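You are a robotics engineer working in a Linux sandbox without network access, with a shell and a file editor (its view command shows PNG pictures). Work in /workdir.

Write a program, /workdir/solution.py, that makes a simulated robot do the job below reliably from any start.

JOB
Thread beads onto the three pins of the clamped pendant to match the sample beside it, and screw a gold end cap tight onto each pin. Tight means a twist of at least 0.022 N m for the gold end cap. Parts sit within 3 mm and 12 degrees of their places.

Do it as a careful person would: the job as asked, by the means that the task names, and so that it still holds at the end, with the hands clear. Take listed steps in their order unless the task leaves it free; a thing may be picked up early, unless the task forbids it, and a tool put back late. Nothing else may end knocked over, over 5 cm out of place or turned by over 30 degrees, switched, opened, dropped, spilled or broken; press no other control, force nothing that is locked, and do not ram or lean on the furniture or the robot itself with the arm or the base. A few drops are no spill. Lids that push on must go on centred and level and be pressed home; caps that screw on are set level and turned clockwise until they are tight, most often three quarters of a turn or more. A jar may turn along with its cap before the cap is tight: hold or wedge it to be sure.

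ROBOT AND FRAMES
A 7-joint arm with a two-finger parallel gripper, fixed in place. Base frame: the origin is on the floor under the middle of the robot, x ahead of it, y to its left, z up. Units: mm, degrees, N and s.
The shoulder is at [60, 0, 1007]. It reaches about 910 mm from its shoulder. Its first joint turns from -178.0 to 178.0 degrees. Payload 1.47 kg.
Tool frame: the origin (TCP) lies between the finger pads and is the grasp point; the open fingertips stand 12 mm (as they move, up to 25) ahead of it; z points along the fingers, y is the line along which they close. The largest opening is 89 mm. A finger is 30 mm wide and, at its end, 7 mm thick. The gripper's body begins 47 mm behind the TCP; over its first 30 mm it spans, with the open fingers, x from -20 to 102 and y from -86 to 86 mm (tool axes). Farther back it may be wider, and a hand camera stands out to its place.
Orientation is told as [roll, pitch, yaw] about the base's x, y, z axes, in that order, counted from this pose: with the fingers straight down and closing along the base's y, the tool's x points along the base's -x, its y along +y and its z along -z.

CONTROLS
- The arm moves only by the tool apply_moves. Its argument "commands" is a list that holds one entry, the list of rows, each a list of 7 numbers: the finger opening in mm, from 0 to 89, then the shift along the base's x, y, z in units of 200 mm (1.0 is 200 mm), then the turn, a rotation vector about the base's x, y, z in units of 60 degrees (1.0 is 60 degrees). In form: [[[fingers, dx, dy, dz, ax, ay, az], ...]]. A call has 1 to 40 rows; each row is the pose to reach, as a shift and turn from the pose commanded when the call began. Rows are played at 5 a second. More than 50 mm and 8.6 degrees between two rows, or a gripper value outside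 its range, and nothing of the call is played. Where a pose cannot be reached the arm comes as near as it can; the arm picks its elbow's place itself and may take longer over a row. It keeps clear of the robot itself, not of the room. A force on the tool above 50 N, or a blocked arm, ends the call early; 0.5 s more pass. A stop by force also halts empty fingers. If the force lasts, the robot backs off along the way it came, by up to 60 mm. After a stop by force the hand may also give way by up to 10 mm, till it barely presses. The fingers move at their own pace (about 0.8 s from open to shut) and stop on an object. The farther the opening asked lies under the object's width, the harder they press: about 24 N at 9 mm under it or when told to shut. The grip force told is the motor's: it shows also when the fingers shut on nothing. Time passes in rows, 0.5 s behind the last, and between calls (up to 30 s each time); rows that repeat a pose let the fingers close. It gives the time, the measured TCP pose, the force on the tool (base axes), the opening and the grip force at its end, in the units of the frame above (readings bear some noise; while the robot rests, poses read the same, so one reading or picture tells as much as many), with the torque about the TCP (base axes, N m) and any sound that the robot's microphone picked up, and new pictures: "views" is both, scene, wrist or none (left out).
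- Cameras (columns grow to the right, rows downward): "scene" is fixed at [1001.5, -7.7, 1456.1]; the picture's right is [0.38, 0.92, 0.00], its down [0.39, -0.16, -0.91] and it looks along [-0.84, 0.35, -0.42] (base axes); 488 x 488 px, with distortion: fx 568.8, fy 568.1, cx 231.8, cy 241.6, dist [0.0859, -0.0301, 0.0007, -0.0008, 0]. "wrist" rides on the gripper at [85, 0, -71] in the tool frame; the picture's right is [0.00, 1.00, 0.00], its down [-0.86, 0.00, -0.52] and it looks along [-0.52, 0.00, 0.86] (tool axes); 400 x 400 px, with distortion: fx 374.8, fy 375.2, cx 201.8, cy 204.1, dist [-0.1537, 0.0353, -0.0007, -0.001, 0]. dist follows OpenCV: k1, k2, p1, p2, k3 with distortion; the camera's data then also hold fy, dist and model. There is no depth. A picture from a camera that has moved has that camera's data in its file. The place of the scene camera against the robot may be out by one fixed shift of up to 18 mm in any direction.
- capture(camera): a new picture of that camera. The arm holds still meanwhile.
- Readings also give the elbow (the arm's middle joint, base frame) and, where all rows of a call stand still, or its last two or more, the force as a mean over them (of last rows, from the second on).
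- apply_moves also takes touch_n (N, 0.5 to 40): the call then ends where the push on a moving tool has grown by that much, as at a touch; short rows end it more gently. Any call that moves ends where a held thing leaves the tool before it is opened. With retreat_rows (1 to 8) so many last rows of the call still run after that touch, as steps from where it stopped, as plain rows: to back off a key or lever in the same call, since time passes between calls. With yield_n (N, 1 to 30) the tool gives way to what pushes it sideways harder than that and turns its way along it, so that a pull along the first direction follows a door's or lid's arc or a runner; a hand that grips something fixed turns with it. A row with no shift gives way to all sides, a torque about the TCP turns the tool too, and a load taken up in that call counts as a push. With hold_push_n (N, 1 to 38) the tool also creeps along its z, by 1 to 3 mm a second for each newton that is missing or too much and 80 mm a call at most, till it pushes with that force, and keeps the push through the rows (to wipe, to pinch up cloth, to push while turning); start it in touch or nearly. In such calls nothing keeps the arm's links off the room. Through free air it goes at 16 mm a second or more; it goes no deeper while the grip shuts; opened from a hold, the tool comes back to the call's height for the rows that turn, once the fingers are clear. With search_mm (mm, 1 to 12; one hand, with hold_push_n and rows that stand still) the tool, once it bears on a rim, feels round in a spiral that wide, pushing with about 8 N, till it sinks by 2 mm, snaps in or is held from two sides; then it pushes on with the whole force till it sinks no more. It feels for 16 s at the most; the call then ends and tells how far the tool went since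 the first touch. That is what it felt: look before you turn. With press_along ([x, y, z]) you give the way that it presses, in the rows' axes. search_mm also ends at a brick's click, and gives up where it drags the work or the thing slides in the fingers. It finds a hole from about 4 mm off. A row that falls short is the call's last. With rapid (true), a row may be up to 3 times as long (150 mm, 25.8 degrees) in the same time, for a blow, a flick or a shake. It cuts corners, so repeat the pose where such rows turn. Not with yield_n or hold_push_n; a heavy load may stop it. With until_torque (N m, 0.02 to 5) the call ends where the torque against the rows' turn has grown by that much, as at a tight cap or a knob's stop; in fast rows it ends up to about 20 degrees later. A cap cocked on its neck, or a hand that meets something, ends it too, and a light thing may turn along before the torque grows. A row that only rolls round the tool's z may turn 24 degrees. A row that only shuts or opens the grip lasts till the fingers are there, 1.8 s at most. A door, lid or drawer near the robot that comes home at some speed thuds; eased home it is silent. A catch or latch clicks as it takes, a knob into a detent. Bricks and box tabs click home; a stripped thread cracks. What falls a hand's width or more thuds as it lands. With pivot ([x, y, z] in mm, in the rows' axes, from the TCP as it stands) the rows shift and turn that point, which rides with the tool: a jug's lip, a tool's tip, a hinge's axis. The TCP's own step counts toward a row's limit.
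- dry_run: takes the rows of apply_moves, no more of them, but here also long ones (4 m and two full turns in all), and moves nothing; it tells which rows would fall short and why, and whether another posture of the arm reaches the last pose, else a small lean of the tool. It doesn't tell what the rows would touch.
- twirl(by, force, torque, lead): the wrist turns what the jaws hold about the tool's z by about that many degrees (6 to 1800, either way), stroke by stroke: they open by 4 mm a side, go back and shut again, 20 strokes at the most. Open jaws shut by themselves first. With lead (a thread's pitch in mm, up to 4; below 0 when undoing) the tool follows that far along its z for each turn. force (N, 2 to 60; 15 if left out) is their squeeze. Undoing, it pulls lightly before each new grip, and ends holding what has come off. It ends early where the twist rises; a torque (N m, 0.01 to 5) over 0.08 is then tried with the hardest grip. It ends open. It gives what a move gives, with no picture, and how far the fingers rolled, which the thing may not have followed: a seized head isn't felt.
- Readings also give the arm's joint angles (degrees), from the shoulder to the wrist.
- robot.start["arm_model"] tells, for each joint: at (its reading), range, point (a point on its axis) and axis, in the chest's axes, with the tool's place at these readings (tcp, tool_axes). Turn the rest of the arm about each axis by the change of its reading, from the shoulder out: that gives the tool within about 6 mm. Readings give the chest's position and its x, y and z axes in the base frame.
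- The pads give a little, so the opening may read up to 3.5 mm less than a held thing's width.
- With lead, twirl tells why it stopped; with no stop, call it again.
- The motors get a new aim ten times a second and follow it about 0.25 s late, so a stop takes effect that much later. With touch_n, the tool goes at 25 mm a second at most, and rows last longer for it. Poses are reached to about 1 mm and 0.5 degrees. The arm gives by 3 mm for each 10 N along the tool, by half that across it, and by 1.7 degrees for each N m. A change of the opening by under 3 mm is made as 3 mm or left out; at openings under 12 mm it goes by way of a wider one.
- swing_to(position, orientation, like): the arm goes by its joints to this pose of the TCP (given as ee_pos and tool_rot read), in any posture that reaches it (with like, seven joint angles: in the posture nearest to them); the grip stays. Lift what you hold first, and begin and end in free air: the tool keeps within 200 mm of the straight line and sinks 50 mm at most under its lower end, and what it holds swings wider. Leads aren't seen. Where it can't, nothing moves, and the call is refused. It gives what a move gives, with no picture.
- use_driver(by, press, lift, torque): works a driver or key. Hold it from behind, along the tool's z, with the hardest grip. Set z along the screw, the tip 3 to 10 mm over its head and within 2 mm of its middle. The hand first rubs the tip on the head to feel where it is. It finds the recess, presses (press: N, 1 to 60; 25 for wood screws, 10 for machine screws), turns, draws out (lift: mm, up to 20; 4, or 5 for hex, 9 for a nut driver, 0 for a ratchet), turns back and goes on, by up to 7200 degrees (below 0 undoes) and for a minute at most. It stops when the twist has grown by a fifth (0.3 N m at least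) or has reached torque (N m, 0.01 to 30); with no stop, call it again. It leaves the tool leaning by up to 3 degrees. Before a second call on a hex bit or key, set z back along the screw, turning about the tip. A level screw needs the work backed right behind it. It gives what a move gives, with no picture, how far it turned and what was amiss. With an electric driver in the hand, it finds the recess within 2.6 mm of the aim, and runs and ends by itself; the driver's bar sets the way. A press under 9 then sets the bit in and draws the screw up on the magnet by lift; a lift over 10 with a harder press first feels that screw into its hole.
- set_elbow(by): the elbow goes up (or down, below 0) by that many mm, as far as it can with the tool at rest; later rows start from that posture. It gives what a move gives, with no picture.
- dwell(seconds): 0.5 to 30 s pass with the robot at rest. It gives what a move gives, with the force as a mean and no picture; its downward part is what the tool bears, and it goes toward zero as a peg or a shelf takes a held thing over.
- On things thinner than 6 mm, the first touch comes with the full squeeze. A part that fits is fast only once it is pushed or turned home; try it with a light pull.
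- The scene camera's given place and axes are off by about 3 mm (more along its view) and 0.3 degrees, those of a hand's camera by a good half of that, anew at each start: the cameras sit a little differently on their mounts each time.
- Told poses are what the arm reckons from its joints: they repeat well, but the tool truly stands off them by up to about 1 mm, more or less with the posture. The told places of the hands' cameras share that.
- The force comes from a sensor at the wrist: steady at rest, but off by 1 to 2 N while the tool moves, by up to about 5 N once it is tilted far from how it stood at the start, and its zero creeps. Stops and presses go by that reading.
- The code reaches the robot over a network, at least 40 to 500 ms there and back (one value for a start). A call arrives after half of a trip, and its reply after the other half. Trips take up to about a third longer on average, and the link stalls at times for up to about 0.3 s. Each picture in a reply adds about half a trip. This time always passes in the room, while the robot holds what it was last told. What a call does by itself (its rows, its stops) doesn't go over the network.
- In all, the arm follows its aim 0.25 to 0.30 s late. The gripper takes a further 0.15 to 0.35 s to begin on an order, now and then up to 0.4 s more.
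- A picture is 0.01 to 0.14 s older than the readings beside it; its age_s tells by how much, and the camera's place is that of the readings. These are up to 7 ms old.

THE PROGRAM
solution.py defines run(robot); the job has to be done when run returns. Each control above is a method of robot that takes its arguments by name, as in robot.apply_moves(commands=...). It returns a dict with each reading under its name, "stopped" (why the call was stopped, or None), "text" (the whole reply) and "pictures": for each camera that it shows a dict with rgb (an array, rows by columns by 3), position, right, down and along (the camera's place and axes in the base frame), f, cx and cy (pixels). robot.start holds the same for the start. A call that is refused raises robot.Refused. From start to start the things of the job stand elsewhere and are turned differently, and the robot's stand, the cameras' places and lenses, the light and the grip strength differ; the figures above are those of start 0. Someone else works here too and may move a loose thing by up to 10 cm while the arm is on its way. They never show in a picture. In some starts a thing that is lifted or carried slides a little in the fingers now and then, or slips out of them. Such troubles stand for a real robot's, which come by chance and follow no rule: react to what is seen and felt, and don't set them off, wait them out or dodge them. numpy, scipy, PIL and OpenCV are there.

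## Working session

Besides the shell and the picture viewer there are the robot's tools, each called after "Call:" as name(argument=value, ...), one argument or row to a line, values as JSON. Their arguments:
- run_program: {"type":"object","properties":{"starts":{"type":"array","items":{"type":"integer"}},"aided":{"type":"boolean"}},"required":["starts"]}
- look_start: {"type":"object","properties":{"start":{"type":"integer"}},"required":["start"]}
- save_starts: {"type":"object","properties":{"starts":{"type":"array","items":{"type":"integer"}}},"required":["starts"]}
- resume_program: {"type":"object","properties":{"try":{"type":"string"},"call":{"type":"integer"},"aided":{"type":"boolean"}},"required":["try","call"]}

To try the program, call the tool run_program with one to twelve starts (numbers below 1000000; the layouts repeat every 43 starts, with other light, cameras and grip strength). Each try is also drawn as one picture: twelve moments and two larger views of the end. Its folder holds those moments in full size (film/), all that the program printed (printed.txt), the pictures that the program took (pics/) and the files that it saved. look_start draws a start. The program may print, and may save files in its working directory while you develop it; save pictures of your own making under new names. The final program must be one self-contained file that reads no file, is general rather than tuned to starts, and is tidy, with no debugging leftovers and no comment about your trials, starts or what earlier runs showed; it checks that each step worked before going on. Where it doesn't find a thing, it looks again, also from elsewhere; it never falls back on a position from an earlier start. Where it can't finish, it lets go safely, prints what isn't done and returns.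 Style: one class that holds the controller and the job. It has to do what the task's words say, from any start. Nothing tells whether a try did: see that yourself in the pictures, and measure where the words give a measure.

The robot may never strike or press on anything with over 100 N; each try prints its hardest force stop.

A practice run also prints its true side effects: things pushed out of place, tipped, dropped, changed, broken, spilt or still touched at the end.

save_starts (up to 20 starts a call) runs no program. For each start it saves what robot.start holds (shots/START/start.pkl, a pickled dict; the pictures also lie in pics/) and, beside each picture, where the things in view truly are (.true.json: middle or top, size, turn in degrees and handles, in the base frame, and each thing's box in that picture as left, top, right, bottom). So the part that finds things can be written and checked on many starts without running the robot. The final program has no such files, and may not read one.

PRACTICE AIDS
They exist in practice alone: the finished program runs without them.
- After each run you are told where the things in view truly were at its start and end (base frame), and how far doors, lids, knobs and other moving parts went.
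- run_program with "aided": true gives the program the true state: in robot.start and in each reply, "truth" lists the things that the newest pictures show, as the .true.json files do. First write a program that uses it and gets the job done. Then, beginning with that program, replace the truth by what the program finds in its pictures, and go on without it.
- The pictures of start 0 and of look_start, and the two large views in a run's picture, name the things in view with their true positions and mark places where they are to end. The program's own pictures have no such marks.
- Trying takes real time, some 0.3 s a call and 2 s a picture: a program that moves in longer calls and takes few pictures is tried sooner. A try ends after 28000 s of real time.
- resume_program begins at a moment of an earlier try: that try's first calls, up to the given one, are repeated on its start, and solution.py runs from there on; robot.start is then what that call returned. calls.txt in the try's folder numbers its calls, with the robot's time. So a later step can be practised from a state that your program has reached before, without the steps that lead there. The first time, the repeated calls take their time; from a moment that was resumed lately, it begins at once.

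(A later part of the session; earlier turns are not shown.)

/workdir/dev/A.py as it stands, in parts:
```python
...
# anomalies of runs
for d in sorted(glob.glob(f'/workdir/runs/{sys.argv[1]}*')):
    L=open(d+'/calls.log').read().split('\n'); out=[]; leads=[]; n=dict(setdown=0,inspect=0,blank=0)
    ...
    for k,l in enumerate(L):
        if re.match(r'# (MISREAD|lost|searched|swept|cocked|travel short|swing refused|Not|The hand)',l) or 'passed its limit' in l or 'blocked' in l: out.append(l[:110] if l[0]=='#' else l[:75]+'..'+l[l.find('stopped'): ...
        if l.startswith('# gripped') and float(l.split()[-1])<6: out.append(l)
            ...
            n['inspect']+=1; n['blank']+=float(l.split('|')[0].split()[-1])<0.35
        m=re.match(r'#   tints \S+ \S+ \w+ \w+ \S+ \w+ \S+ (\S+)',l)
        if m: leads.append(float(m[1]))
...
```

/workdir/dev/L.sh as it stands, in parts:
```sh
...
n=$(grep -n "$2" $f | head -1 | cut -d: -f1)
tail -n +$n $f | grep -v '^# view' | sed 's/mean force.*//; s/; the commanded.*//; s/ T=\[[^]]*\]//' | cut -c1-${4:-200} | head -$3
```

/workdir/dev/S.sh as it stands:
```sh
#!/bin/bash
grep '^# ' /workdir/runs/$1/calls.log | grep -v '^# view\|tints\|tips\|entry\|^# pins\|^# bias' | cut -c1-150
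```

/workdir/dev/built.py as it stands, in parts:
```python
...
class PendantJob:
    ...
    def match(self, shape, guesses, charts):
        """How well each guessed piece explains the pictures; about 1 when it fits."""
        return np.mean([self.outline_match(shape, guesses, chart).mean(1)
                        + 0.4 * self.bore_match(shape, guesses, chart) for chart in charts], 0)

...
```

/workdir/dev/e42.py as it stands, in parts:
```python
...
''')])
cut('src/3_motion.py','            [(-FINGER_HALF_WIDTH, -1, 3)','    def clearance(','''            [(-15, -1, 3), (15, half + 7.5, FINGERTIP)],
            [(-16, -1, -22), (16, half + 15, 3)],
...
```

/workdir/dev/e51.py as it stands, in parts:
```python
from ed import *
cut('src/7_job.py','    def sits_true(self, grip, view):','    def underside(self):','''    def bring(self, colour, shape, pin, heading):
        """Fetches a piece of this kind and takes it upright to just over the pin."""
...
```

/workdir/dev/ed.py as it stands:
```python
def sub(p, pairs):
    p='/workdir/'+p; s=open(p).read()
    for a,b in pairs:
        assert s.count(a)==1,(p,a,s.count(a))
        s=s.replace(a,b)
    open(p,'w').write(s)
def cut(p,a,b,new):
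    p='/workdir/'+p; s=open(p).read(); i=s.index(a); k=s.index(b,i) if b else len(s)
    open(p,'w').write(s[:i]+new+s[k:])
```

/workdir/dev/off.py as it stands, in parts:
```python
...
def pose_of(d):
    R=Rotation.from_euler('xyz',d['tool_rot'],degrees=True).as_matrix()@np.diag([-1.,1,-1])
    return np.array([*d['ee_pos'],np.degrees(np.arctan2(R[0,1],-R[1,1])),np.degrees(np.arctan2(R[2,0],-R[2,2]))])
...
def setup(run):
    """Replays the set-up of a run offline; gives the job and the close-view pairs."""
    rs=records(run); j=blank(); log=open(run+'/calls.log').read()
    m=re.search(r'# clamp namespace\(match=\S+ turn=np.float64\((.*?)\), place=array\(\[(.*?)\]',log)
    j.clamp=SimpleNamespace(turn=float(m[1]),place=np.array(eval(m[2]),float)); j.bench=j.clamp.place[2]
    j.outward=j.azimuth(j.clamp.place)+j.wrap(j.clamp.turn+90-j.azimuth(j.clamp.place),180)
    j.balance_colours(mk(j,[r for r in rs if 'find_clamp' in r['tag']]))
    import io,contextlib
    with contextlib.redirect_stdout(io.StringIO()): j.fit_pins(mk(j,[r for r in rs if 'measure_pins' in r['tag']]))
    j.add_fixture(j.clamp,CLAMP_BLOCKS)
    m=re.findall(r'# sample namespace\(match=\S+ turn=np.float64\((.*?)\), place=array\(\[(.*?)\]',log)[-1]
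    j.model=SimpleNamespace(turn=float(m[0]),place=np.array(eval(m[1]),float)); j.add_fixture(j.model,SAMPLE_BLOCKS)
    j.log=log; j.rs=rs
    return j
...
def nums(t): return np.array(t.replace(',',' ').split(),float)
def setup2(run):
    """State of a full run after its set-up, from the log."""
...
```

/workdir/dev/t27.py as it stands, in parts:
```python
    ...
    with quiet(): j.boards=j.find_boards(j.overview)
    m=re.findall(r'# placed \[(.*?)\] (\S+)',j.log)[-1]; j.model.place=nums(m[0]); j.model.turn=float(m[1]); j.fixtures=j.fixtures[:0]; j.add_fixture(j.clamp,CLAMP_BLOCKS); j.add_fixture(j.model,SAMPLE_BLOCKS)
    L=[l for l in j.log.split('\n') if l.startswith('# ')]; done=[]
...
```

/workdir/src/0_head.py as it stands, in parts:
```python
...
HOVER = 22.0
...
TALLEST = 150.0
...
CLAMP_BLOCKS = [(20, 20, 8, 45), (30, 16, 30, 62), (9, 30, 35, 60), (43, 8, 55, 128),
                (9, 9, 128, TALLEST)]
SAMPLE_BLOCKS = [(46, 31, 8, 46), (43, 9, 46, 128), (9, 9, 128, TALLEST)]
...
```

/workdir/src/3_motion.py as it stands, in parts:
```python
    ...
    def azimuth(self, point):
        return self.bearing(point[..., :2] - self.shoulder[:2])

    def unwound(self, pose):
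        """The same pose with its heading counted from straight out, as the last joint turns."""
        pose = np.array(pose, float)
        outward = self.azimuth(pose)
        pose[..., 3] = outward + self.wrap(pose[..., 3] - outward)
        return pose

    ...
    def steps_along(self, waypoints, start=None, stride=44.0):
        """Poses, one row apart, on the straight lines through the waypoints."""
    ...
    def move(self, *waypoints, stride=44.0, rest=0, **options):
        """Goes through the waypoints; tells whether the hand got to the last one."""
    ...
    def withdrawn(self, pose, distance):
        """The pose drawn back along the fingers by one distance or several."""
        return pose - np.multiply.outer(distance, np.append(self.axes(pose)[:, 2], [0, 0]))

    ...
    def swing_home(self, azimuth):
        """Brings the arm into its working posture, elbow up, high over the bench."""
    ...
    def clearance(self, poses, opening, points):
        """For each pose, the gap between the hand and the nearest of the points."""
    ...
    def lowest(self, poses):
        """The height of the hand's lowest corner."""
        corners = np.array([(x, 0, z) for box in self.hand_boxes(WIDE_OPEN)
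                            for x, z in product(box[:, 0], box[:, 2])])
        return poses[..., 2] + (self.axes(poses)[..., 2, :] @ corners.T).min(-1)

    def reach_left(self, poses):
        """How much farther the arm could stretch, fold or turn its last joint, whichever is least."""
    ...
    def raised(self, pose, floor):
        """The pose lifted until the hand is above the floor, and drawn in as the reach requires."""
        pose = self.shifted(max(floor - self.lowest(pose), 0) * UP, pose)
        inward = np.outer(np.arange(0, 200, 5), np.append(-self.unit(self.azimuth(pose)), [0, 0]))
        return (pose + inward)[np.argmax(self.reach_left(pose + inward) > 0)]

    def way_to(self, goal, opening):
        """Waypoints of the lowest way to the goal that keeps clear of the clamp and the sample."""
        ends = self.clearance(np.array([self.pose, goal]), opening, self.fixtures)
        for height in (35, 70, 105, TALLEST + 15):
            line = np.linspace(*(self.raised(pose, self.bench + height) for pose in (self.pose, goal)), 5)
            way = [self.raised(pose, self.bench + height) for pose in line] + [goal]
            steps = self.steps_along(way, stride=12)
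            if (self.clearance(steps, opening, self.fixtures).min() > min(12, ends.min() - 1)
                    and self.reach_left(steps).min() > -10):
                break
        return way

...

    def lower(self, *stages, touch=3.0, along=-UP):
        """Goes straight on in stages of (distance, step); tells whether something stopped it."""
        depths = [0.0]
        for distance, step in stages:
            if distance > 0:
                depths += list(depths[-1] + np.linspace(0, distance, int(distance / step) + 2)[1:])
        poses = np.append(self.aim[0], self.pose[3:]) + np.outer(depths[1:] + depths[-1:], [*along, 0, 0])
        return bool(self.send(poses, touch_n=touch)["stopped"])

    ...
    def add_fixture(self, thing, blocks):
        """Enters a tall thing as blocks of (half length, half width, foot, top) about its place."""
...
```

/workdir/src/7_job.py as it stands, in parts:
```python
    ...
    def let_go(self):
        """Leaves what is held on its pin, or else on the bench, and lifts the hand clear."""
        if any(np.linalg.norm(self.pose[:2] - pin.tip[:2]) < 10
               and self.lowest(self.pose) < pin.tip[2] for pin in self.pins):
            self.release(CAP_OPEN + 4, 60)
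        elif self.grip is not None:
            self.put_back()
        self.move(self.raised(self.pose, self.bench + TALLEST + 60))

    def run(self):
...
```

```bash
cd /workdir; grep -B12 -A10 'passed its limit' runs/026_start9/calls.log | grep -v '^# view' | sed 's/mean force.*//; s/; the commanded.*//; s/ T=\[[^]]*\]//' | cut -c1-180; grep '^# clamp\|^# placed\|^# boards' runs/026_start9/calls.log | cut -c1-200; grep tints runs/026_start9/calls.log | head -3; dev/S.sh 026_start7 | grep -B3 -A8 'hover \[2.75';  dev/S.sh 026_start33 | grep -B3 -A6 'hover \[ 3\. '; grep -B14 -A3 'down to -1.2' runs/026_start1/calls.log | grep '^#' | cut -c1-140
```

```text
# AFTER barrel
226 apply 5  t=596.2 p=[411.2, 383.2, 1121.6] r=[0.1, 0.0, -45.0] F=[-0.4, 0.7, -0.2] w=7.6/0.1 j=[17, 12, 36, 79, -7, 91, -83] e=1285  
227 apply 17 {'touch_n': 3.0} t=600.4 p=[411.0, 383.3, 1084.1] r=[0.1, 0.0, -45.0] F=[-0.2, 0.8, 0.4] w=8.0/0.0 j=[16, 10, 36, 88, -6, 84, -83] e=1288  
# stack 0.1 -20.1
228 apply 2  t=601.5 p=[410.9, 383.4, 1084.1] r=[0.1, 0.0, -45.0] F=[-0.3, 0.8, 0.4] w=8.0/0.1 j=[16, 10, 36, 88, -6, 84, -83] e=1288  
229 apply 1  t=602.5 p=[411.3, 383.3, 1118.7] r=[0.1, 0.0, -45.0] F=[-0.4, 0.4, -0.1] w=8.0/0.0 j=[17, 12, 36, 80, -7, 90, -83] e=1286  
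230 apply 9  t=605.1 p=[466.9, 459.9, 1083.8] r=[0.1, 0.2, -44.9] F=[-0.3, 0.5, -0.1] w=88.0/0.1 j=[31, 36, 34, 52, -19, 96, -78] e=1219  
231 apply 10  t=608.0 p=[360.0, 454.0, 1057.1] r=[0.1, 0.1, -45.0] F=[-0.2, 0.8, -0.1] w=88.0/0.1 j=[25, 16, 38, 86, -10, 82, -72] e=1278  
# inspect pale [426.42 438.08 948.8 ] cube standing [425.94 437.12 946.73   0.     0.    23.52] 0.4 0.91 | cube leaning 0.62
# grip [434.52 443.95 969.26  38.52 -15.  ] [-4.77 -0.   24.6 ] False  169 -15  0.02 room 10.4
232 apply 22  t=615.3 p=[399.4, 401.6, 1096.4] r=[-0.1, -15.6, -141.8] F=[-0.4, 0.1, 1.4] w=24.4/0.2 j=[36, 30, 22, 55, -6, 112, 16] e=1238 stopped in row 21: the force on the tool
# travel short [ 399.4   401.6  1096.4    38.17  -15.6 ] [438.98 447.5  990.51  38.52 -15.  ] stopped in row 21: the force on the tool passed its limit at 50 N (the readings are fr
233 apply 11  t=618.3 p=[466.7, 413.5, 1083.2] r=[-0.1, 0.0, -105.0] F=[-0.1, 0.6, 0.0] w=87.6/0.0 j=[27, 24, 26, 68, -10, 90, -24] e=1255  
234 apply 10  t=621.2 p=[406.9, 503.7, 1057.4] r=[-0.1, 0.0, -105.0] F=[-0.2, 0.7, -0.2] w=87.6/0.0 j=[39, 32, 27, 61, -14, 90, -13] e=1231  
235 apply 18  t=625.8 p=[450.4, 479.8, 1062.8] r=[0.2, -19.8, -45.2] F=[-0.1, 0.6, -0.1] w=87.6/0.0 j=[45, 39, 28, 50, -36, 101, -71] e=1205  
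236 apply 11  t=628.9 p=[352.3, 464.5, 1013.0] r=[0.1, -20.1, -44.7] F=[-0.3, 0.6, 0.0] w=87.6/0.1 j=[41, 22, 32, 84, -29, 87, -59] e=1262  
# inspect pale [425.63 440.32 948.8 ] cube standing [425.94 436.97 946.52   0.     0.    20.54] 0.2 0.95 | round standing 0.55
# grip [421.96 447.59 969.08 110.54 -20.  ] [-2.95 -0.   25.08] False  177 -20  0.0 room 5.4
# clamp namespace(match=np.float32(0.70640874), turn=np.float64(136.0), place=array([413.24, 381.04, 945.  ])) 945.0 [0.06 0.06]
# boards [288.27 470.28 517.77 270.78] [40.5 45. ] [0.72 0.77] [0.39 0.72 0.77]
# placed [672.63 214.62 939.8 ] 99.7005140354451 [33.9  34.09]
#   tints 1.0 0.032 # pink barrel 0 cub 0.35 0.14 [-0.03 -0.   -0.24]
#   tints 0.98 0.009 # teal cube 0 hex 0.7 0.42 [0.21 0.2  0.12]
#   tints 0.0 0.015 # pale round 0 bar 0.45 0.14 [-0.01  0.17  0.24]
# stack 0.3 -20.7
# inspect pale [254.28 613.47 948.9 ] cube standing [255.18 612.11 947.08   0.     0.    70.06] 0.7 0.72 | hexagonal leaning 0.43
# grip [255.18 612.11 970.1  160.06   0.  ] [ 0.    0.   23.02] True  3 0  0.0 room 69.4
# hover [2.75 3.  ] 0.01
# inspect pale [255.18 612.11 947.08] ribbed standing [259.76 617.11 944.37   0.     0.     0.  ] -0.0 0.02 | ribbed lying -0.0
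# inspect pale [324.52 564.32 948.9 ] cube standing [323.12 562.72 946.91   0.     0.    80.87] 0.5 0.73 | cube leaning 0.56
# grip [323.12 562.72 966.81  80.87   0.  ] [ 0.   0.  19.9] True  4 0  0.0 room 48.9
# hover [ 0.72 -0.17] 0.68
# gripped [-0.51 -0.   20.09] 13.2
# down to -20.6 0.3 13.2
# AFTER cube
# stack -0.5 -8.2
# inspect pale [294.97 574.65 949.7 ] cube lying [294.57 574.07 946.79  17.28  90.     0.  ] -0.3 0.58 | cube standing 0.36
# inspect pale [160.41 614.72 949.7 ] round standing [159.96 614.29 947.2    0.     0.     0.  ] -0.3 1.02 | cube standing 0.67
# grip [159.96 614.29 966.85 -45.     0.  ] [ 0.    0.   19.65] True  0 0  0.0 room 91.7
# hover [ 3.   -0.71] 0.37
# inspect pale [159.96 614.29 947.2 ] ribbed lying [155.02 619.29 953.21  64.07  90.     0.  ] 5.0 0.02 | ribbed standing 0.02
# inspect pale [106.26 536.33 949.7 ] round standing [103.84 534.57 947.4    0.     0.     0.  ] -0.1 0.75 | cube standing 0.6
# grip [106.56 544.71 967.05  75.     0.  ] [-10.5    0.    19.65] False  119 0  0.0 room 99.0
# hover [ 0.02 -0.3 ] 0.72
# gripped [-10.72  -0.    19.76] 15.0
# set down [105.36 579.61 947.24] 1.9000000000002046
# inspect pink [249.38 500.75 949.1 ] barrel standing [249.22 499.87 952.98   0.     0.     0.  ] 5.4 0.97 | round standing 0.66
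# grip [253.12 497.62 971.88 -30.     0.  ] [-4.5 -0.  18.9] True  10 0  0.0 room 19.1
#T pink barrel bead [249.0, 499.0, 952.0] local [-4.2  1.  41.5] yaw 0.0 tilt 0
# view 24 ['pick_up', 'bring']
# hover [ 0.67 -0.1 ] 0.95
# gripped [-4.35  0.   19.32] 12.7
# down to -1.2 48.3 12.7
# searched -49.1 [-1.14  1.59]
```

```bash
cd /workdir/dev; cat > e52.py <<'E'
from ed import *
cut('src/3_motion.py','    def way_to(self, goal, opening):','    def lower(self','''    def clear_way(self, way, opening):
        """Whether the hand can follow the waypoints; it needs less room close to a tight end."""
        steps, ends = self.steps_along(way, stride=12), np.array([self.pose, way[-1]])
        if self.reach_left(steps).min() < min(-10, self.reach_left(ends).min() - 3):
            return False
        room = self.clearance(ends, opening, self.fixtures) - 1
        needed = np.min(room + np.linalg.norm(steps[:, None] - ends, axis=2) / 8, axis=1)
        return np.all(self.clearance(steps, opening, self.fixtures)
                      > np.minimum(needed, np.clip(room.min(), 7, 12)))

    def go(self, goal, **options):
        """Takes the lowest way past the clamp and the sample, or else a detour; tells if it arrived."""
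        ends = np.array([self.pose, self.unwound(goal)])
        for spread, height in product(np.linspace(0, 1, 60) ** 0.25, (35, 70, 105, TALLEST + 15)):
            corners = ends + spread * self.random.normal(0, [30, 30, 0, 15, 15], (2, 5))
            line = np.linspace(*(self.raised(pose, self.bench + height) for pose in corners), 5)
            way = [self.raised(pose, self.bench + height) for pose in line] + [ends[1]]
            if self.clear_way(way, max(self.opening, self.width)):
                if spread: print("detour", round(spread ** 4 * 59), height, *ends)  #dbg
                return self.move(*way, **options)
        print("no way", *ends)  #dbg
        return False

    def go_high(self):
        """Lifts the hand well above the work; tells whether it is there."""
        self.go(self.raised(self.pose, self.bench + TALLEST + 70))
        return self.lowest(self.pose) > self.bench + TALLEST + 50

    def travel(self, goal, opening=None, **options):
        """Goes to the goal, by way of the working posture if the arm has wound itself up."""
        self.opening = self.opening if opening is None else opening
        joints = self.reply["joint angles"]
        for afresh in (abs(joints[2]) > (50 if self.grip is None else 85) or joints[5] < 8, True):
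            if afresh and self.go_high():
                self.swing_home(self.azimuth(goal))
            if self.go(goal, **options):
                return True
            print("travel short", self.pose, goal, self.reply["stopped"])  #dbg
            if self.reply["stopped"]:
                break
        return False

''')
sub('src/7_job.py',[('''        self.move(self.raised(self.pose, self.bench + TALLEST + 60))
''','''        self.go_high()
''')])
sub('dev/A.py',[("|swing refused|","|swing refused|detour|no way|"),(r"r'#   tints \S+ \S+ \w+",r"r'#   tints \S+ \S+ # \w+")])
E
python e52.py; cat > t38.py <<'E'
from off import *
# replays all logged travels between resting poses through the way planner
import collections
def pose_from(l):
    p=nums(re.search(r' p=\[(.*?)\]',l)[1]); r=nums(re.search(r' r=\[(.*?)\]',l)[1]); return pose_of(dict(ee_pos=p,tool_rot=r)), float(re.search(r' w=([\d.]+)',l)[1])
cnt=collections.Counter(); worst=0
for run in sorted(glob.glob('/workdir/runs/'+sys.argv[1]+'*')):
    j=setup2(run); m=re.findall(r'# placed \[(.*?)\] (\S+)',j.log)[-1]; j.model.place=nums(m[0]); j.model.turn=float(m[1]); j.fixtures=j.fixtures[:0]; j.add_fixture(j.clamp,CLAMP_BLOCKS); j.add_fixture(j.model,SAMPLE_BLOCKS)
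    L=j.log[j.log.index('# placed'):].split('\n'); P=[]; last=None
    for k,l in enumerate(L):
        if ' p=[' in l: last=l
        if last and re.match(r"# view \d+ \['(close_views|look_down)",l): P.append(pose_from(last)+('look',))
        if l.startswith('# grip '):
            g=nums(re.search(r'\[(.*?)\]',l)[1]); near=j.fixtures
            for back in np.arange(HOVER,130,15):
                e=j.withdrawn(g,back)
                if not g[4] or j.clearance(e+np.outer(np.arange(0,TALLEST,12),[0,0,1,0,0]),24,near).min()>8: break
            P.append((e,24,'entry'))
        if l.startswith('# down to') or l.startswith('# cap down'):
            p,w=pose_from(last); p[2]=j.bench+(140 if np.linalg.norm(p[:2]-j.clamp.place[:2])<17 else 119)+52; P.append((p,w,'pin'))
    j.move=lambda *w,**o: True
    for (a,wa,ta),(b,wb,tb) in zip(P,P[1:]):
        j.pose=j.unwound(a); j.width=wa; j.opening=wb; o=io.StringIO(); t=time.time()
        with contextlib.redirect_stdout(o): j.go(b)
        worst=max(worst,time.time()-t); s=o.getvalue().strip(); cnt[s[:6]]+=1
        if s: print(run[-8:],ta,tb,s[:130])
print(cnt,worst)
E
python t38.py 026 | tail -40;  python t38.py 024 | tail -30
```

```text
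6_start1 pin look detour 2 165.0 [ 340.7  384.1 1132.1  150.2    0.1] [ 353.4  468.5 1059.9  104.9  -19.9]
_start12 look entry detour 1 105 [ 528.7 -423.2 1033.7  -45.1   -0.1] [ 476.77 -421.71  988.7   -45.      0.  ]
_start12 entry pin detour 7 105 [ 476.77 -421.71  988.7   -45.      0.  ] [ 390.5 -404.9 1111.  -134.9    0.1]
_start12 look entry detour 1 165.0 [ 325.6 -315.  1033.8 -195.1   -0.1] [ 380.28 -287.94  988.13 -121.      0.  ]
_start12 look entry detour 12 165.0 [ 501.5  -340.   1042.2  -135.09   40.1 ] [ 473.8  -317.37  988.48   45.    -30.  ]
_start25 look entry detour 5 165.0 [ 283.9  189.5 1033.5  -75.1    0. ] [238.41 222.65 987.97 165.     0.  ]
_start25 look entry detour 1 35 [ 315.3  375.5 1012.6  105.1    0.1] [358.16 353.26 987.99 105.     0.  ]
_start25 look entry detour 1 70 [ 235.9  178.5 1012.3  135.2    0. ] [284.51 180.46 988.52 135.     0.  ]
_start25 look entry detour 2 105 [ 256.   400.3 1009.7  135.     0.1] [302.62 403.34 988.67 169.55   0.  ]
_start33 entry pin detour 23 165.0 [353.13 566.35 989.91 135.     0.  ] [ 340.7  455.2 1132.7  135.    -0.2]
_start33 look entry detour 2 35 [ 344.9  580.2 1013.4  -45.2    0.2] [307.08 577.87 991.75  17.21  -5.  ]
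_start33 entry look detour 1 35 [307.08 577.87 991.75  17.21  -5.  ] [ 197.3  495.4 1043.9   14.7   -0.1]
6_start4 entry look detour 4 105 [ 609.5  -143.33  994.9   -45.    -15.  ] [ 450.7 -260.6 1036.6   -0.1    0.2]
6_start4 look look detour 1 165.0 [ 608.9  -288.   1015.8   -89.86   40.  ] [ 689.3  -359.5  1042.4   -89.86   40.  ]
6_start4 entry look detour 48 105 [ 660.23 -361.3   986.38 -105.     40.  ] [ 439.6  -309.   1016.9   -30.03   20.1 ]
6_start6 look entry detour 24 105 [ 438.2  385.5 1089.   -45.     0.1] [379.81 420.7  985.89 195.    40.  ]
6_start6 entry look detour 2 35 [379.81 420.7  985.89 195.    40.  ] [ 357.   234.9 1041.2   14.8    0.1]
6_start6 look entry detour 1 70 [ 264.5  331.9 1034.1  -75.     0.1] [220.12 365.05 988.03 -19.81   0.  ]
6_start6 look entry detour 3 35 [ 384.4  509.7 1012.7   45.1    0. ] [386.79 464.12 988.53 150.     0.  ]
6_start6 pin look detour 6 165.0 [ 283.4  440.6 1110.6  135.    -0.2] [ 612.4  303.1 1038.2  135.3   -0.1]
6_start7 entry pin detour 1 165.0 [217.95 514.9  994.42 150.     0.  ] [ 283.5  440.  1110.9  135.2    0. ]
6_start7 pin look detour 1 165.0 [ 283.5  440.  1110.9  135.2    0. ] [ 242.5  480.2 1038.   135.2    0.1]
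6_start7 look entry detour 1 35 [ 418.4  207.6 1009.8   74.9    0.1] [444.37 168.78 988.82 135.     0.  ]
6_start7 look entry detour 1 35 [ 419.7  208.3 1009.    75.3   -0.1] [445.49 169.18 988.74 135.     0.  ]
6_start8 look entry detour 7 105 [ 374.6  391.7 1033.6   75.2   -0.1] [399.59 336.18 987.81 150.     0.  ]
6_start8 entry pin detour 4 105 [399.59 336.18 987.81 150.     0.  ] [ 331.6  322.4 1111.1  135.    -0.3]
6_start9 entry pin detour 2 165.0 [519.28 438.01 987.83 -75.     0.  ] [ 432.6  362.7 1110.8  -45.1    0.1]
6_start9 pin look detour 2 165.0 [ 432.6  362.7 1110.8  -45.1    0.1] [ 285.2   491.   1015.8   -44.94   40.  ]
6_start9 pin look detour 8 165.0 [ 411.2  383.8 1131.8  135.     0. ] [ 466.9  459.9 1083.8  135.1    0.2]
6_start9 look look detour 5 165.0 [ 466.9  459.9 1083.8  135.1    0.2] [ 360.   454.  1057.1  135.     0.1]
6_start9 look entry detour 1 70 [ 360.   454.  1057.1  135.     0.1] [438.97 447.5  990.51  38.52 -15.  ]
6_start9 look look detour 4 105 [ 406.9  503.7 1057.4   75.     0. ] [ 450.4   479.8  1062.8   134.87  -19.8 ]
6_start9 look look detour 6 165.0 [ 450.4   479.8  1062.8   134.87  -19.8 ] [ 352.3   464.5  1013.    135.33  -20.1 ]
6_start9 look entry detour 2 35 [ 352.3   464.5  1013.    135.33  -20.1 ] [419.32 454.64 989.75 110.54 -20.  ]
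6_start9 entry look detour 2 35 [419.32 454.64 989.75 110.54 -20.  ] [ 387.9  480.4 1041.2  134.9    0.1]
6_start9 look entry detour 2 105 [ 662.6   363.3  1019.1   -15.13   20.  ] [642.78 329.59 988.39  45.     5.  ]
6_start9 entry look detour 16 165.0 [642.78 329.59 988.39  45.     5.  ] [ 617.5  124.9 1057.7   74.8   -0.1]
Counter({'': 746, 'detour': 37}) 0.48351097106933594
_start21 entry look detour 2 35 [287.49 397.59 986.38 110.66  40.  ] [ 401.2  319.9 1043.    15.    -0.2]
_start21 look entry detour 1 35 [ 489.3   477.8  1032.5   -44.93  -20.1 ] [401.06 514.65 988.54 -60.     0.  ]
_start21 entry pin detour 7 165.0 [401.06 514.65 988.54 -60.     0.  ] [ 331.3  463.3 1110.6  -45.    -0.1]
_start21 look entry detour 11 105 [ 242.4  448.7 1089.2  225.1   -0. ] [ 250.2  549.2 1015.2  135.   -30. ]
_start21 entry look detour 16 165.0 [ 250.2  549.2 1015.2  135.   -30. ] [ 401.   320.4 1042.7   15.    -0.2]
_start21 look look detour 1 165.0 [ 370.1   546.8  1108.    134.87   19.8 ] [ 259.    544.8  1107.2   135.17   20.2 ]
_start21 look look detour 8 165.0 [ 464.6  294.5 1037.9  -14.8   -0.2] [ 555.4  353.6 1012.3  -15.     0.1]
_start21 entry pin detour 2 165.0 [359.71 556.1  988.43  90.     0.  ] [ 304.2  489.6 1131.6  134.9   -0.1]
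_start21 look look detour 8 165.0 [ 370.5   546.9  1104.5   135.03   19.9 ] [ 260.2   543.7  1104.4   134.93   19.9 ]
_start21 look entry detour 2 70 [ 260.2   543.7  1104.4   134.93   19.9 ] [ 288.28  568.84 1018.14  127.39  -20.  ]
_start21 entry look detour 25 165.0 [ 288.28  568.84 1018.14  127.39  -20.  ] [ 401.   319.7 1041.1   14.9    0. ]
_start25 look entry detour 2 35 [ 282.8  188.8 1034.4  -75.1    0. ] [238.29 222.11 988.12 -90.     0.  ]
_start25 look entry detour 6 165.0 [ 246.7  206.1 1037.1  105.    40. ] [ 270.59  217.43  989.2  -105.    -10.  ]
_start25 look entry detour 1 165.0 [ 200.2  190.7 1084.4  195.    -0.2] [ 260.69  219.79 1004.03 -107.26  -20.  ]
_start25 entry look detour 1 70 [ 260.69  219.79 1004.03 -107.26  -20.  ] [ 221.8   243.9  1060.4  -105.13  -20.2 ]
_start25 look entry detour 3 165.0 [ 283.8  166.2 1011.2 -105.1  -20.2] [ 251.72  232.62 1004.07  210.    -20.  ]
_start25 entry look detour 2 165.0 [ 251.72  232.62 1004.07  210.    -20.  ] [ 252.6  283.9 1110.9  195.1    0.4]
_start25 look entry detour 4 165.0 [ 203.4  188.6 1084.6  195.1    0.4] [ 264.57  217.54 1004.39 -105.    -20.  ]
_start25 look entry detour 2 165.0 [ 241.3   212.4  1037.5   105.06   40.1 ] [254.21 233.09 989.84 210.   -15.  ]
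_start25 entry look detour 3 70 [254.21 233.09 989.84 210.   -15.  ] [ 253.3  284.8 1110.4  195.1    0.3]
_start25 look entry detour 1 165.0 [ 245.5   208.4  1037.8   104.97   40.1 ] [ 268.46  220.9  1021.97 -105.    -20.  ]
_start25 look entry detour 10 165.0 [ 236.8   213.9  1040.    105.01   40.  ] [ 259.51  221.61  989.84 -106.37  -15.  ]
_start25 look entry detour 10 165.0 [ 282.2   166.   1011.2  -104.87  -19.9 ] [ 234.85  250.72 1004.03  165.71  -20.  ]
_start25 entry look detour 3 35 [ 234.85  250.72 1004.03  165.71  -20.  ] [ 247.5  285.5 1113.   194.9    0.1]
_start25 look entry detour 3 70 [ 198.9  190.1 1087.4  194.9    0.1] [236.43 247.45 986.85  -3.04  40.  ]
_start25 entry look detour 5 35 [236.43 247.45 986.85  -3.04  40.  ] [ 220.4  246.6 1084.1  -74.7    0.3]
_start25 look entry detour 18 165.0 [ 316.   198.  1058.6  -74.7    0.4] [ 237.92  251.2  1005.32  167.56  -20.  ]
_start39 look entry detour 1 165.0 [ 291.2  422.  1034.5   14.8    0.1] [258.7  373.56 993.78  90.     0.  ]
_start39 entry pin detour 2 165.0 [258.7  373.56 993.78  90.     0.  ] [ 221.7  432.7 1111.5  -45.1    0.1]
Counter({'': 726, 'detour': 46}) 0.25961780548095703
```

```bash
cd /workdir && ls && ls src dev && wc -l src/* && cat dev/build.sh
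```

```text
__pycache__
dev
pics
runs
shots
solution.py
src
src_021
start0
view
dev:
A.py
L.sh
S.sh
build.sh
built.py
cam.py
data.py
e1.py
e2.py
e3.py
e4.py
e40.py
e41.py
e42.py
e5.py
e50.py
e51.py
e52.py
e6.py
e7.py
e8.py
e9.py
ed.py
hook.py
lib0.py
mkpairs.py
mont.py
mont0.py
off.py
r1.py
r2.py
r3.py
r4.py
r9.py
t1.py
t10.py
t11.py
t12.py
t13.py
t14.py
t15.py
t16.py
t17.py
t18.py
t19.py
t2.py
t20.py
t21.py
t22.py
t23.py
t24.py
t25.py
t26.py
t27.py
t28.py
t3.py
t30.py
t31.py
t32.py
t33.py
t34.py
t35.py
t36.py
t37.py
t38.py
t4.py
t5.py
t6.py
t7.py
t8.py
t9.py
tab.py
tab2.py
z.py

src:
0_head.py
1_geom.py
2_vision.py
3_motion.py
4_setup.py
5_fit.py
6_pick.py
7_job.py
run.txt
   98 src/0_head.py
   25 src/1_geom.py
  196 src/2_vision.py
  236 src/3_motion.py
  222 src/4_setup.py
  308 src/5_fit.py
  238 src/6_pick.py
  193 src/7_job.py
    4 src/run.txt
 1520 total
#!/bin/bash
# build.sh runner.py  -> development solution.py ;  build.sh final -> clean solution.py
cd /workdir
if [ "$1" = final ]; then cat src/*.py src/run.txt | grep -v '#dbg' > solution.py
else cat src/*.py dev/hook.py dev/$1 > solution.py; fi
python -m py_compile solution.py && wc -l solution.py
```

```bash
cd /workdir && cat src/0_head.py src/1_geom.py src/2_vision.py
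```

```text
"""Threads beads onto the clamped pendant to match the sample, and screws on the end caps.

Lengths are in mm and angles in degrees. A pose of the hand is [x, y, z, heading, lean]: the
heading is the bearing of the tool's x (the camera's side), and the lean tips the fingers
toward that bearing, so the fingers always close along a level line.
"""
from itertools import product
from types import SimpleNamespace

import cv2
import numpy as np
from scipy import ndimage
from scipy.optimize import least_squares
from scipy.spatial.transform import Rotation

UP = np.array([0.0, 0.0, 1.0])

# The hand, in tool axes.
FINGERTIP = 24.4
WIDE_OPEN = 88.0
CAMERA_PLACE = np.array([85.0, 0.0, -71.0])
CAMERA_TILT = 31.0
HOVER = 22.0
SWEEP = 45.0

# Log-chroma (red against green, yellow against blue) as seen beside the neutral bench.
COLOURS = {
    "pink": (0.29, 0.12), "teal": (-0.82, -0.35), "purple": (0.43, -0.47),
    "blue": (-0.20, -0.75), "gold": (0.18, 0.54), "pale": (0.015, 0.08),
}

# Number of flat sides (0 for round), and the outline as (radius, height) about the middle.
SHAPES = {
    "barrel": (0, [(5.9, -7.5), (6.6, -3.75), (6.8, 0.0), (6.6, 3.75), (5.9, 7.5)]),
    "round": (0, [(6.2, -6.75), (7.4, -4.5), (8.1, -2.25), (8.3, 0.0), (8.1, 2.25), (7.4, 4.5),
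                  (6.2, 6.75)]),
    "ribbed": (0, [(5.6, -4.5), (7.0, -2.2), (7.5, 0.0), (7.0, 2.2), (5.6, 4.5)]),
    "cube": (4, [(8.2, -6.5), (9.0, -5.8), (9.0, 5.8), (8.2, 6.5)]),
    "hexagonal": (6, [(7.8, -6.0), (8.7, -5.2), (8.7, 5.2), (7.8, 6.0)]),
    "cap": (0, [(6.0, -7.1), (6.0, 1.6), (5.6, 3.7), (4.3, 5.5), (2.3, 6.7), (0.0, 7.1)]),
}
BORE_RADIUS = 2.2
BORE_SINK = 0.5

# Low things that pieces lie on or against: the bead boards and the clamp's round foot.
BOARD = 5.0
BOARD_HALF_WIDTH = 75.0
FOOT = 8.0
FOOT_RADIUS = 41.0
WORK_RADIUS = 400.0

# An outline is traced on rays from the piece's middle, and predicted from its tangents.
RAY_ANGLES = np.arange(0.0, 360.0, 9.0)
RAY_STEPS = np.arange(0.0, 17.0, 0.2)
NORMAL_ANGLES = np.arange(0.0, 360.0, 3.0)
NEAR_NORMALS = (3 * np.arange(40)[:, None] + np.arange(-20, 21)) % 120
NEAR_COSINES = np.cos(np.radians(3.0 * np.arange(-20, 21))).astype(np.float32)

# The pendant: where its pins stand along it, and heights above the bench.
PIN_PLACES = (-34.0, 0.0, 34.0)
SEAT_HEIGHT = 69.5
MIDDLE_PIN_HEIGHT = 140.0
TALLEST = 150.0

# What stands tall, as blocks of (half length, half width, foot, top).
CLAMP_BLOCKS = [(20, 20, 8, 45), (30, 16, 30, 62), (9, 30, 35, 60), (43, 8, 55, 128),
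                (9, 9, 128, TALLEST)]
SAMPLE_BLOCKS = [(46, 31, 8, 46), (43, 9, 46, 128), (9, 9, 128, TALLEST)]

# Screwing a cap on: half a stroke's angle, the fingers' openings, and the twist taken as tight (N m).
STROKE = 135.0
CAP_OPEN = 18.0
CAP_SQUEEZE = 4.5
CAP_TORQUE = 0.045


class PendantJob:
    """The arm's controller, the hand camera's vision and the steps of the job."""

    def __init__(self, robot):
        self.robot = robot
        self.shoulder = np.add(robot.start["chest position"], robot.start["arm_model"]["point"][1])
        self.bench = self.shoulder[2] - 70
        self.cast = np.zeros(2, np.float32)
        self.mount = np.zeros(6)
        self.bias = np.zeros(6)
        self.opening = WIDE_OPEN
        self.fixtures = np.empty((0, 3))
        self.boards = []
        self.spots = []
        self.blanks = []
        self.failed_grips = []
        self.pins = []
        self.grip = None
        self.random = np.random.default_rng(0)
        self.aim = None
        self.note(robot.start)

    # ------------------------------------------------------------------ geometry

    @staticmethod
    def wrap(angle, period=360.0):
        return (angle + period / 2) % period - period / 2

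    @staticmethod
    def unit(bearing):
        angle = np.radians(bearing)
        return np.stack([np.cos(angle), np.sin(angle), np.zeros_like(angle)], -1)

    @staticmethod
    def bearing(vector):
        return np.degrees(np.arctan2(vector[..., 1], vector[..., 0]))

    def plan_axes(self, turn):
        """Rows: the level direction of this bearing, and the one to its left."""
        return self.unit(np.array([turn, turn + 90.0]))

    def axes(self, pose):
        """The tool's x, y and z as the columns of a matrix, for one pose or many."""
        ahead, lean = self.unit(pose[..., 3]), np.radians(pose[..., 4])[..., None]
        return np.stack([ahead * np.cos(lean) + UP * np.sin(lean), self.unit(pose[..., 3] - 90),
                         ahead * np.sin(lean) - UP * np.cos(lean)], -1)

    # ------------------------------------------------------------------ pictures

    def add_view(self, picture, pose, opening):
        """Keeps a wrist picture together with its geometry, brightness and chroma."""
        rgb = picture["rgb"].astype(np.float32)
        log = np.log(cv2.GaussianBlur(rgb, (0, 0), 0.7) + 4)
        light = log.mean(2)
        red, green, blue = np.moveaxis(log, 2, 0)
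        x, y = (ndimage.gaussian_filter(np.log(rgb + 12), (0.8, 0.8, 0), order=order)
                for order in ((0, 1, 0), (1, 0, 0)))
        edges = np.dstack([(x * x).sum(2), (x * y).sum(2), (y * y).sum(2)])
        edges /= ndimage.maximum_filter(edges[..., 0] + edges[..., 2], 5)[..., None] + 0.02 ** 2
        view = SimpleNamespace(
            edges=edges, rgb=rgb, light=light - np.percentile(light, 85), pose=np.array(pose),
            chroma=np.dstack([red - green, (red + green) / 2 - blue]) - self.cast,
            told_place=np.array(picture["position"], float),
            told_axes=np.array([picture[k] for k in ("right", "down", "along")], float),
            focal=np.array([picture["f"], picture.get("fy", picture["f"])]),
            centre=np.array([picture["cx"], picture["cy"]]),
            dist=np.array(picture.get("dist", np.zeros(5)), float))
        self.mount_camera(view, self.mount)
        self.robot.keep(picture, pose, opening)  #dbg
        view.clear = np.ones(light.shape, np.float32)
        for side in (-1, 1):
            finger = np.array(list(product((-17, 17), (opening / 2 - 0.5, opening / 2 + 14),
                                           (-12, FINGERTIP + 2)))) * [1, side, 1]
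            pixels = self.project(view, pose[:3] + finger @ self.axes(pose).T)
            cv2.fillConvexPoly(view.clear, cv2.convexHull(pixels.astype(np.int32)), 0)
        return view

    def mount_camera(self, view, mount):
        """Corrects a view's place and axes by the bias, and by the camera's set on its mount."""
        tool = self.axes(view.pose)
        view.place = view.told_place + self.bias[:3] + tool @ mount[:3]
        turn = Rotation.from_rotvec(self.bias[3:] + tool @ mount[3:], degrees=True)
        view.axes = turn.apply(view.told_axes)

    def measure_bias(self, views):
        """The error in the camera's told pose that does not turn with the hand, from opposed views."""
        gaps = []
        for view in views:
            up, right, along = self.axes(view.pose - [0, 0, 0, 0, CAMERA_TILT]).T
            turn = Rotation.from_matrix(np.array([right, -up, along]).T @ view.told_axes)
            place = view.pose[:3] + self.axes(view.pose) @ CAMERA_PLACE
            gaps.append([*(place - view.told_place), *turn.as_rotvec(degrees=True)])
        self.bias = np.mean(gaps, 0)
        print("bias", self.bias, np.std(gaps, 0))  #dbg

    @staticmethod
    def project(view, points):
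        local = (points - view.place) @ view.axes.T
        depth = np.maximum(local[..., 2], 1.0)
        x, y = np.clip(local[..., 0] / depth, -1, 1), np.clip(local[..., 1] / depth, -1, 1)
        k1, k2, p1, p2, k3 = view.dist
        r2 = x * x + y * y
        gain = 1 + r2 * (k1 + r2 * (k2 + r2 * k3))
        bent = np.stack([x * gain + 2 * p1 * x * y + p2 * (r2 + 2 * x * x),
                         y * gain + 2 * p2 * x * y + p1 * (r2 + 2 * y * y)], -1)
        return bent * view.focal + view.centre

    def sample(self, view, image, points):
        """The image's values where the points are seen, and whether they are in sight."""
        pixels = self.project(view, points).astype(np.float32)
        table = pixels.reshape(-1, pixels.shape[-2], 2)
        values = cv2.remap(np.asarray(image, np.float32), table, None, cv2.INTER_LINEAR,
                           borderMode=cv2.BORDER_REPLICATE)
        seen = cv2.remap(view.clear, table, None, cv2.INTER_LINEAR) > 0.99
        return values.reshape(points.shape[:-1] + image.shape[2:]), seen.reshape(points.shape[:-1])

    @staticmethod
    def level_grid(middle, reach, step, height):
        ticks = np.arange(-reach, reach + step / 2, step)
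        x, y = np.meshgrid(middle[0] + ticks, middle[1] + ticks, indexing="ij")
        return np.dstack([x, y, np.full_like(x, height)])

    @staticmethod
    def tint(chroma, colour):
        """How surely each chroma is of this colour, from 0 to 1."""
        typical = np.array(COLOURS[colour], np.float32)
        size = np.linalg.norm(typical)
        amount = chroma @ typical / size ** 2
        astray = np.abs(chroma @ (typical[::-1] * [1, -1])) / size ** 2
        return (np.clip((amount - 0.25) / 0.35, 0, 1) * np.clip((3.0 - amount) / 0.5, 0, 1)
                * np.clip((0.4 * amount + 0.04 / size - astray) / 0.15, 0, 1))

    def feature(self, view, name):
        """How surely each pixel is dark, plain (bench or board) or of a colour, from 0 to 1."""
        if name in COLOURS:
            return self.tint(view.chroma, name)
        dark = np.clip((-0.85 - view.light) / 0.3, 0, 1)
        if name == "dark":
            return dark
        return (1 - dark) * np.clip((0.09 - np.linalg.norm(view.chroma, axis=2)) / 0.04, 0, 1)

    def balance_colours(self, views):
        """Takes the colour of the bright parts of these views as neutral from now on."""
        shift = np.median(np.concatenate([v.chroma[v.light > -0.3] for v in views]), axis=0)
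        self.cast = self.cast + shift
        for view in views:
            view.chroma = view.chroma - shift

    def measure_bench(self, views, middle):
        """The height at which the edges in several views lie best upon one another."""
        edges = [np.minimum(ndimage.gaussian_gradient_magnitude(v.light, 1.2), 0.04) for v in views]
        heights = self.shoulder[2] + np.arange(-160.0, 30.0, 1.0)
        agreement = []
        for height in heights:
            grid = self.level_grid(middle, 240, 3, height)
            maps = [self.sample(v, e, grid) for v, e in zip(views, edges)]
            agreement.append(sum(
                np.corrcoef(a[seen_a & seen_b], b[seen_a & seen_b])[0, 1]
                for (a, seen_a), (b, seen_b) in zip(maps, maps[1:])))
        return heights[np.nanargmax(agreement)]

    def locate(self, views, pattern, middle, reach=480, step=3):
        """Finds a thing given as groups of (feature, height, plan points), all of which must show.

        Returns its place on the bench, its turn, and how well it matched (0 to 1).
        """
        layers = []
        for name, height, _ in pattern:
            grid = self.level_grid(middle, reach, step, self.bench + height)
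            maps = [self.sample(v, cv2.GaussianBlur(self.feature(v, name), (0, 0), 1.5), grid)
                    for v in views]
            layers.append((sum(m * seen for m, seen in maps)
                           / (sum(seen for _, seen in maps) + 0.3)).astype(np.float32))
        best = SimpleNamespace(match=-1.0)
        for turn in np.arange(0.0, 180.0, 4.0):
            match = 1.0
            for layer, (_, _, points) in zip(layers, pattern):
                shifts = np.array(points) @ self.plan_axes(turn)[:, :2] / step
                match = match * np.mean([cv2.warpAffine(
                    layer, np.array([[1, 0, -j], [0, 1, -i]]), layer.shape) for i, j in shifts], 0)
            cell = np.unravel_index(match.argmax(), match.shape)
            if match[cell] ** (1 / len(pattern)) > best.match:
                best = SimpleNamespace(match=match[cell] ** (1 / len(pattern)), turn=turn,
                                       place=np.append(grid[cell][:2], self.bench))
        return best

    def find_boards(self, views):
        """The bead boards: squares of their size with a straight edge along every side."""
        step = 1.5
        grid = self.level_grid(self.clamp.place, 330, step, self.bench + BOARD)
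        total, count = 0, 0.5
        for view in views:
            light, seen = self.sample(view, view.light, grid)
            x, y = (ndimage.gaussian_filter(light, 1.0, order=order) for order in ((1, 0), (0, 1)))
            total += seen * (x + 1j * y) ** 2 / (x * x + y * y + 0.015 ** 2)
            count += seen
        plan = self.level_grid((0, 0), 111, step, 0)
        marks, turns = [], np.arange(0.0, 90.0, 1.5)
        for turn in turns:
            along, across = np.moveaxis(np.abs(plan @ self.plan_axes(turn).T), 2, 0)
            sides = (np.maximum(1 - np.abs(np.maximum(along, across) - BOARD_HALF_WIDTH) / step, 0)
                     * np.sign(along - across))
            edges = (total / count * np.exp(-2j * np.radians(turn))).real
            marks.append(cv2.filter2D(edges, -1, sides / np.abs(sides).sum(),
                                      borderType=cv2.BORDER_CONSTANT))
        best = np.max(marks, 0)
        peaks = (best > 0.45) & (best == ndimage.maximum_filter(best, 121))
        print("boards", grid[peaks][:, :2].ravel(), turns[np.argmax(marks, 0)[peaks]], best[peaks], np.sort(best[best == ndimage.maximum_filter(best, 121)])[-3:])  #dbg
        return [SimpleNamespace(place=place, turn=turn)
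                for place, turn in zip(grid[peaks], turns[np.argmax(marks, 0)[peaks]])]

    def spot_pieces(self, view):
        """Bead-sized patches of colour that lie on the open bench in this view."""
        height = self.bench + 9
        distance = (height - view.place[2]) / view.axes[2, 2]
        grid = self.level_grid(view.place + distance * view.axes[2], round(0.7 * distance), 1,
                               height)
        chroma, seen = self.sample(view, view.chroma, grid)
        plain, _ = self.sample(view, self.feature(view, "plain"), grid)
        coded = np.clip(128 + 1000 * chroma * (plain > 0.3)[..., None], 0, 255).astype(np.uint8)
        chroma = chroma - (np.dstack([cv2.medianBlur(coded[..., k].copy(), 41)
                                      for k in (0, 1)]) - 128.0) / 1000
        span = np.hypot(*np.mgrid[-17:18, -17:18])

        def mean_over(zone, image):
            return cv2.filter2D((image * seen).astype(np.float32), -1, zone / zone.sum(),
                                borderType=cv2.BORDER_CONSTANT)

        core, ring = span <= 6, (span >= 13) & (span <= 17)
        around = np.maximum(mean_over(ring, seen), 0.6)
        free = np.clip(mean_over(ring, plain) / around / 0.7, 0, 1) * (mean_over(core, seen) > 0.99)
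        spots = []
        for colour in COLOURS:
            tint = self.tint(chroma, colour)
            score = (mean_over(core, tint) - 1.5 * mean_over(ring, tint) / around) * free
            score = cv2.GaussianBlur(score, (0, 0), 2.5)
            peaks = (score > 0.45) & (score == ndimage.maximum_filter(score, 15))
            spots += [SimpleNamespace(place=place, colour=colour, strength=strength, shape=None)
                      for place, strength in zip(grid[peaks], score[peaks])]
        spots.sort(key=lambda spot: -spot.strength)
        return [spot for k, spot in enumerate(spots)
                if all(np.linalg.norm(spot.place - other.place) > 11 for other in spots[:k])]
```

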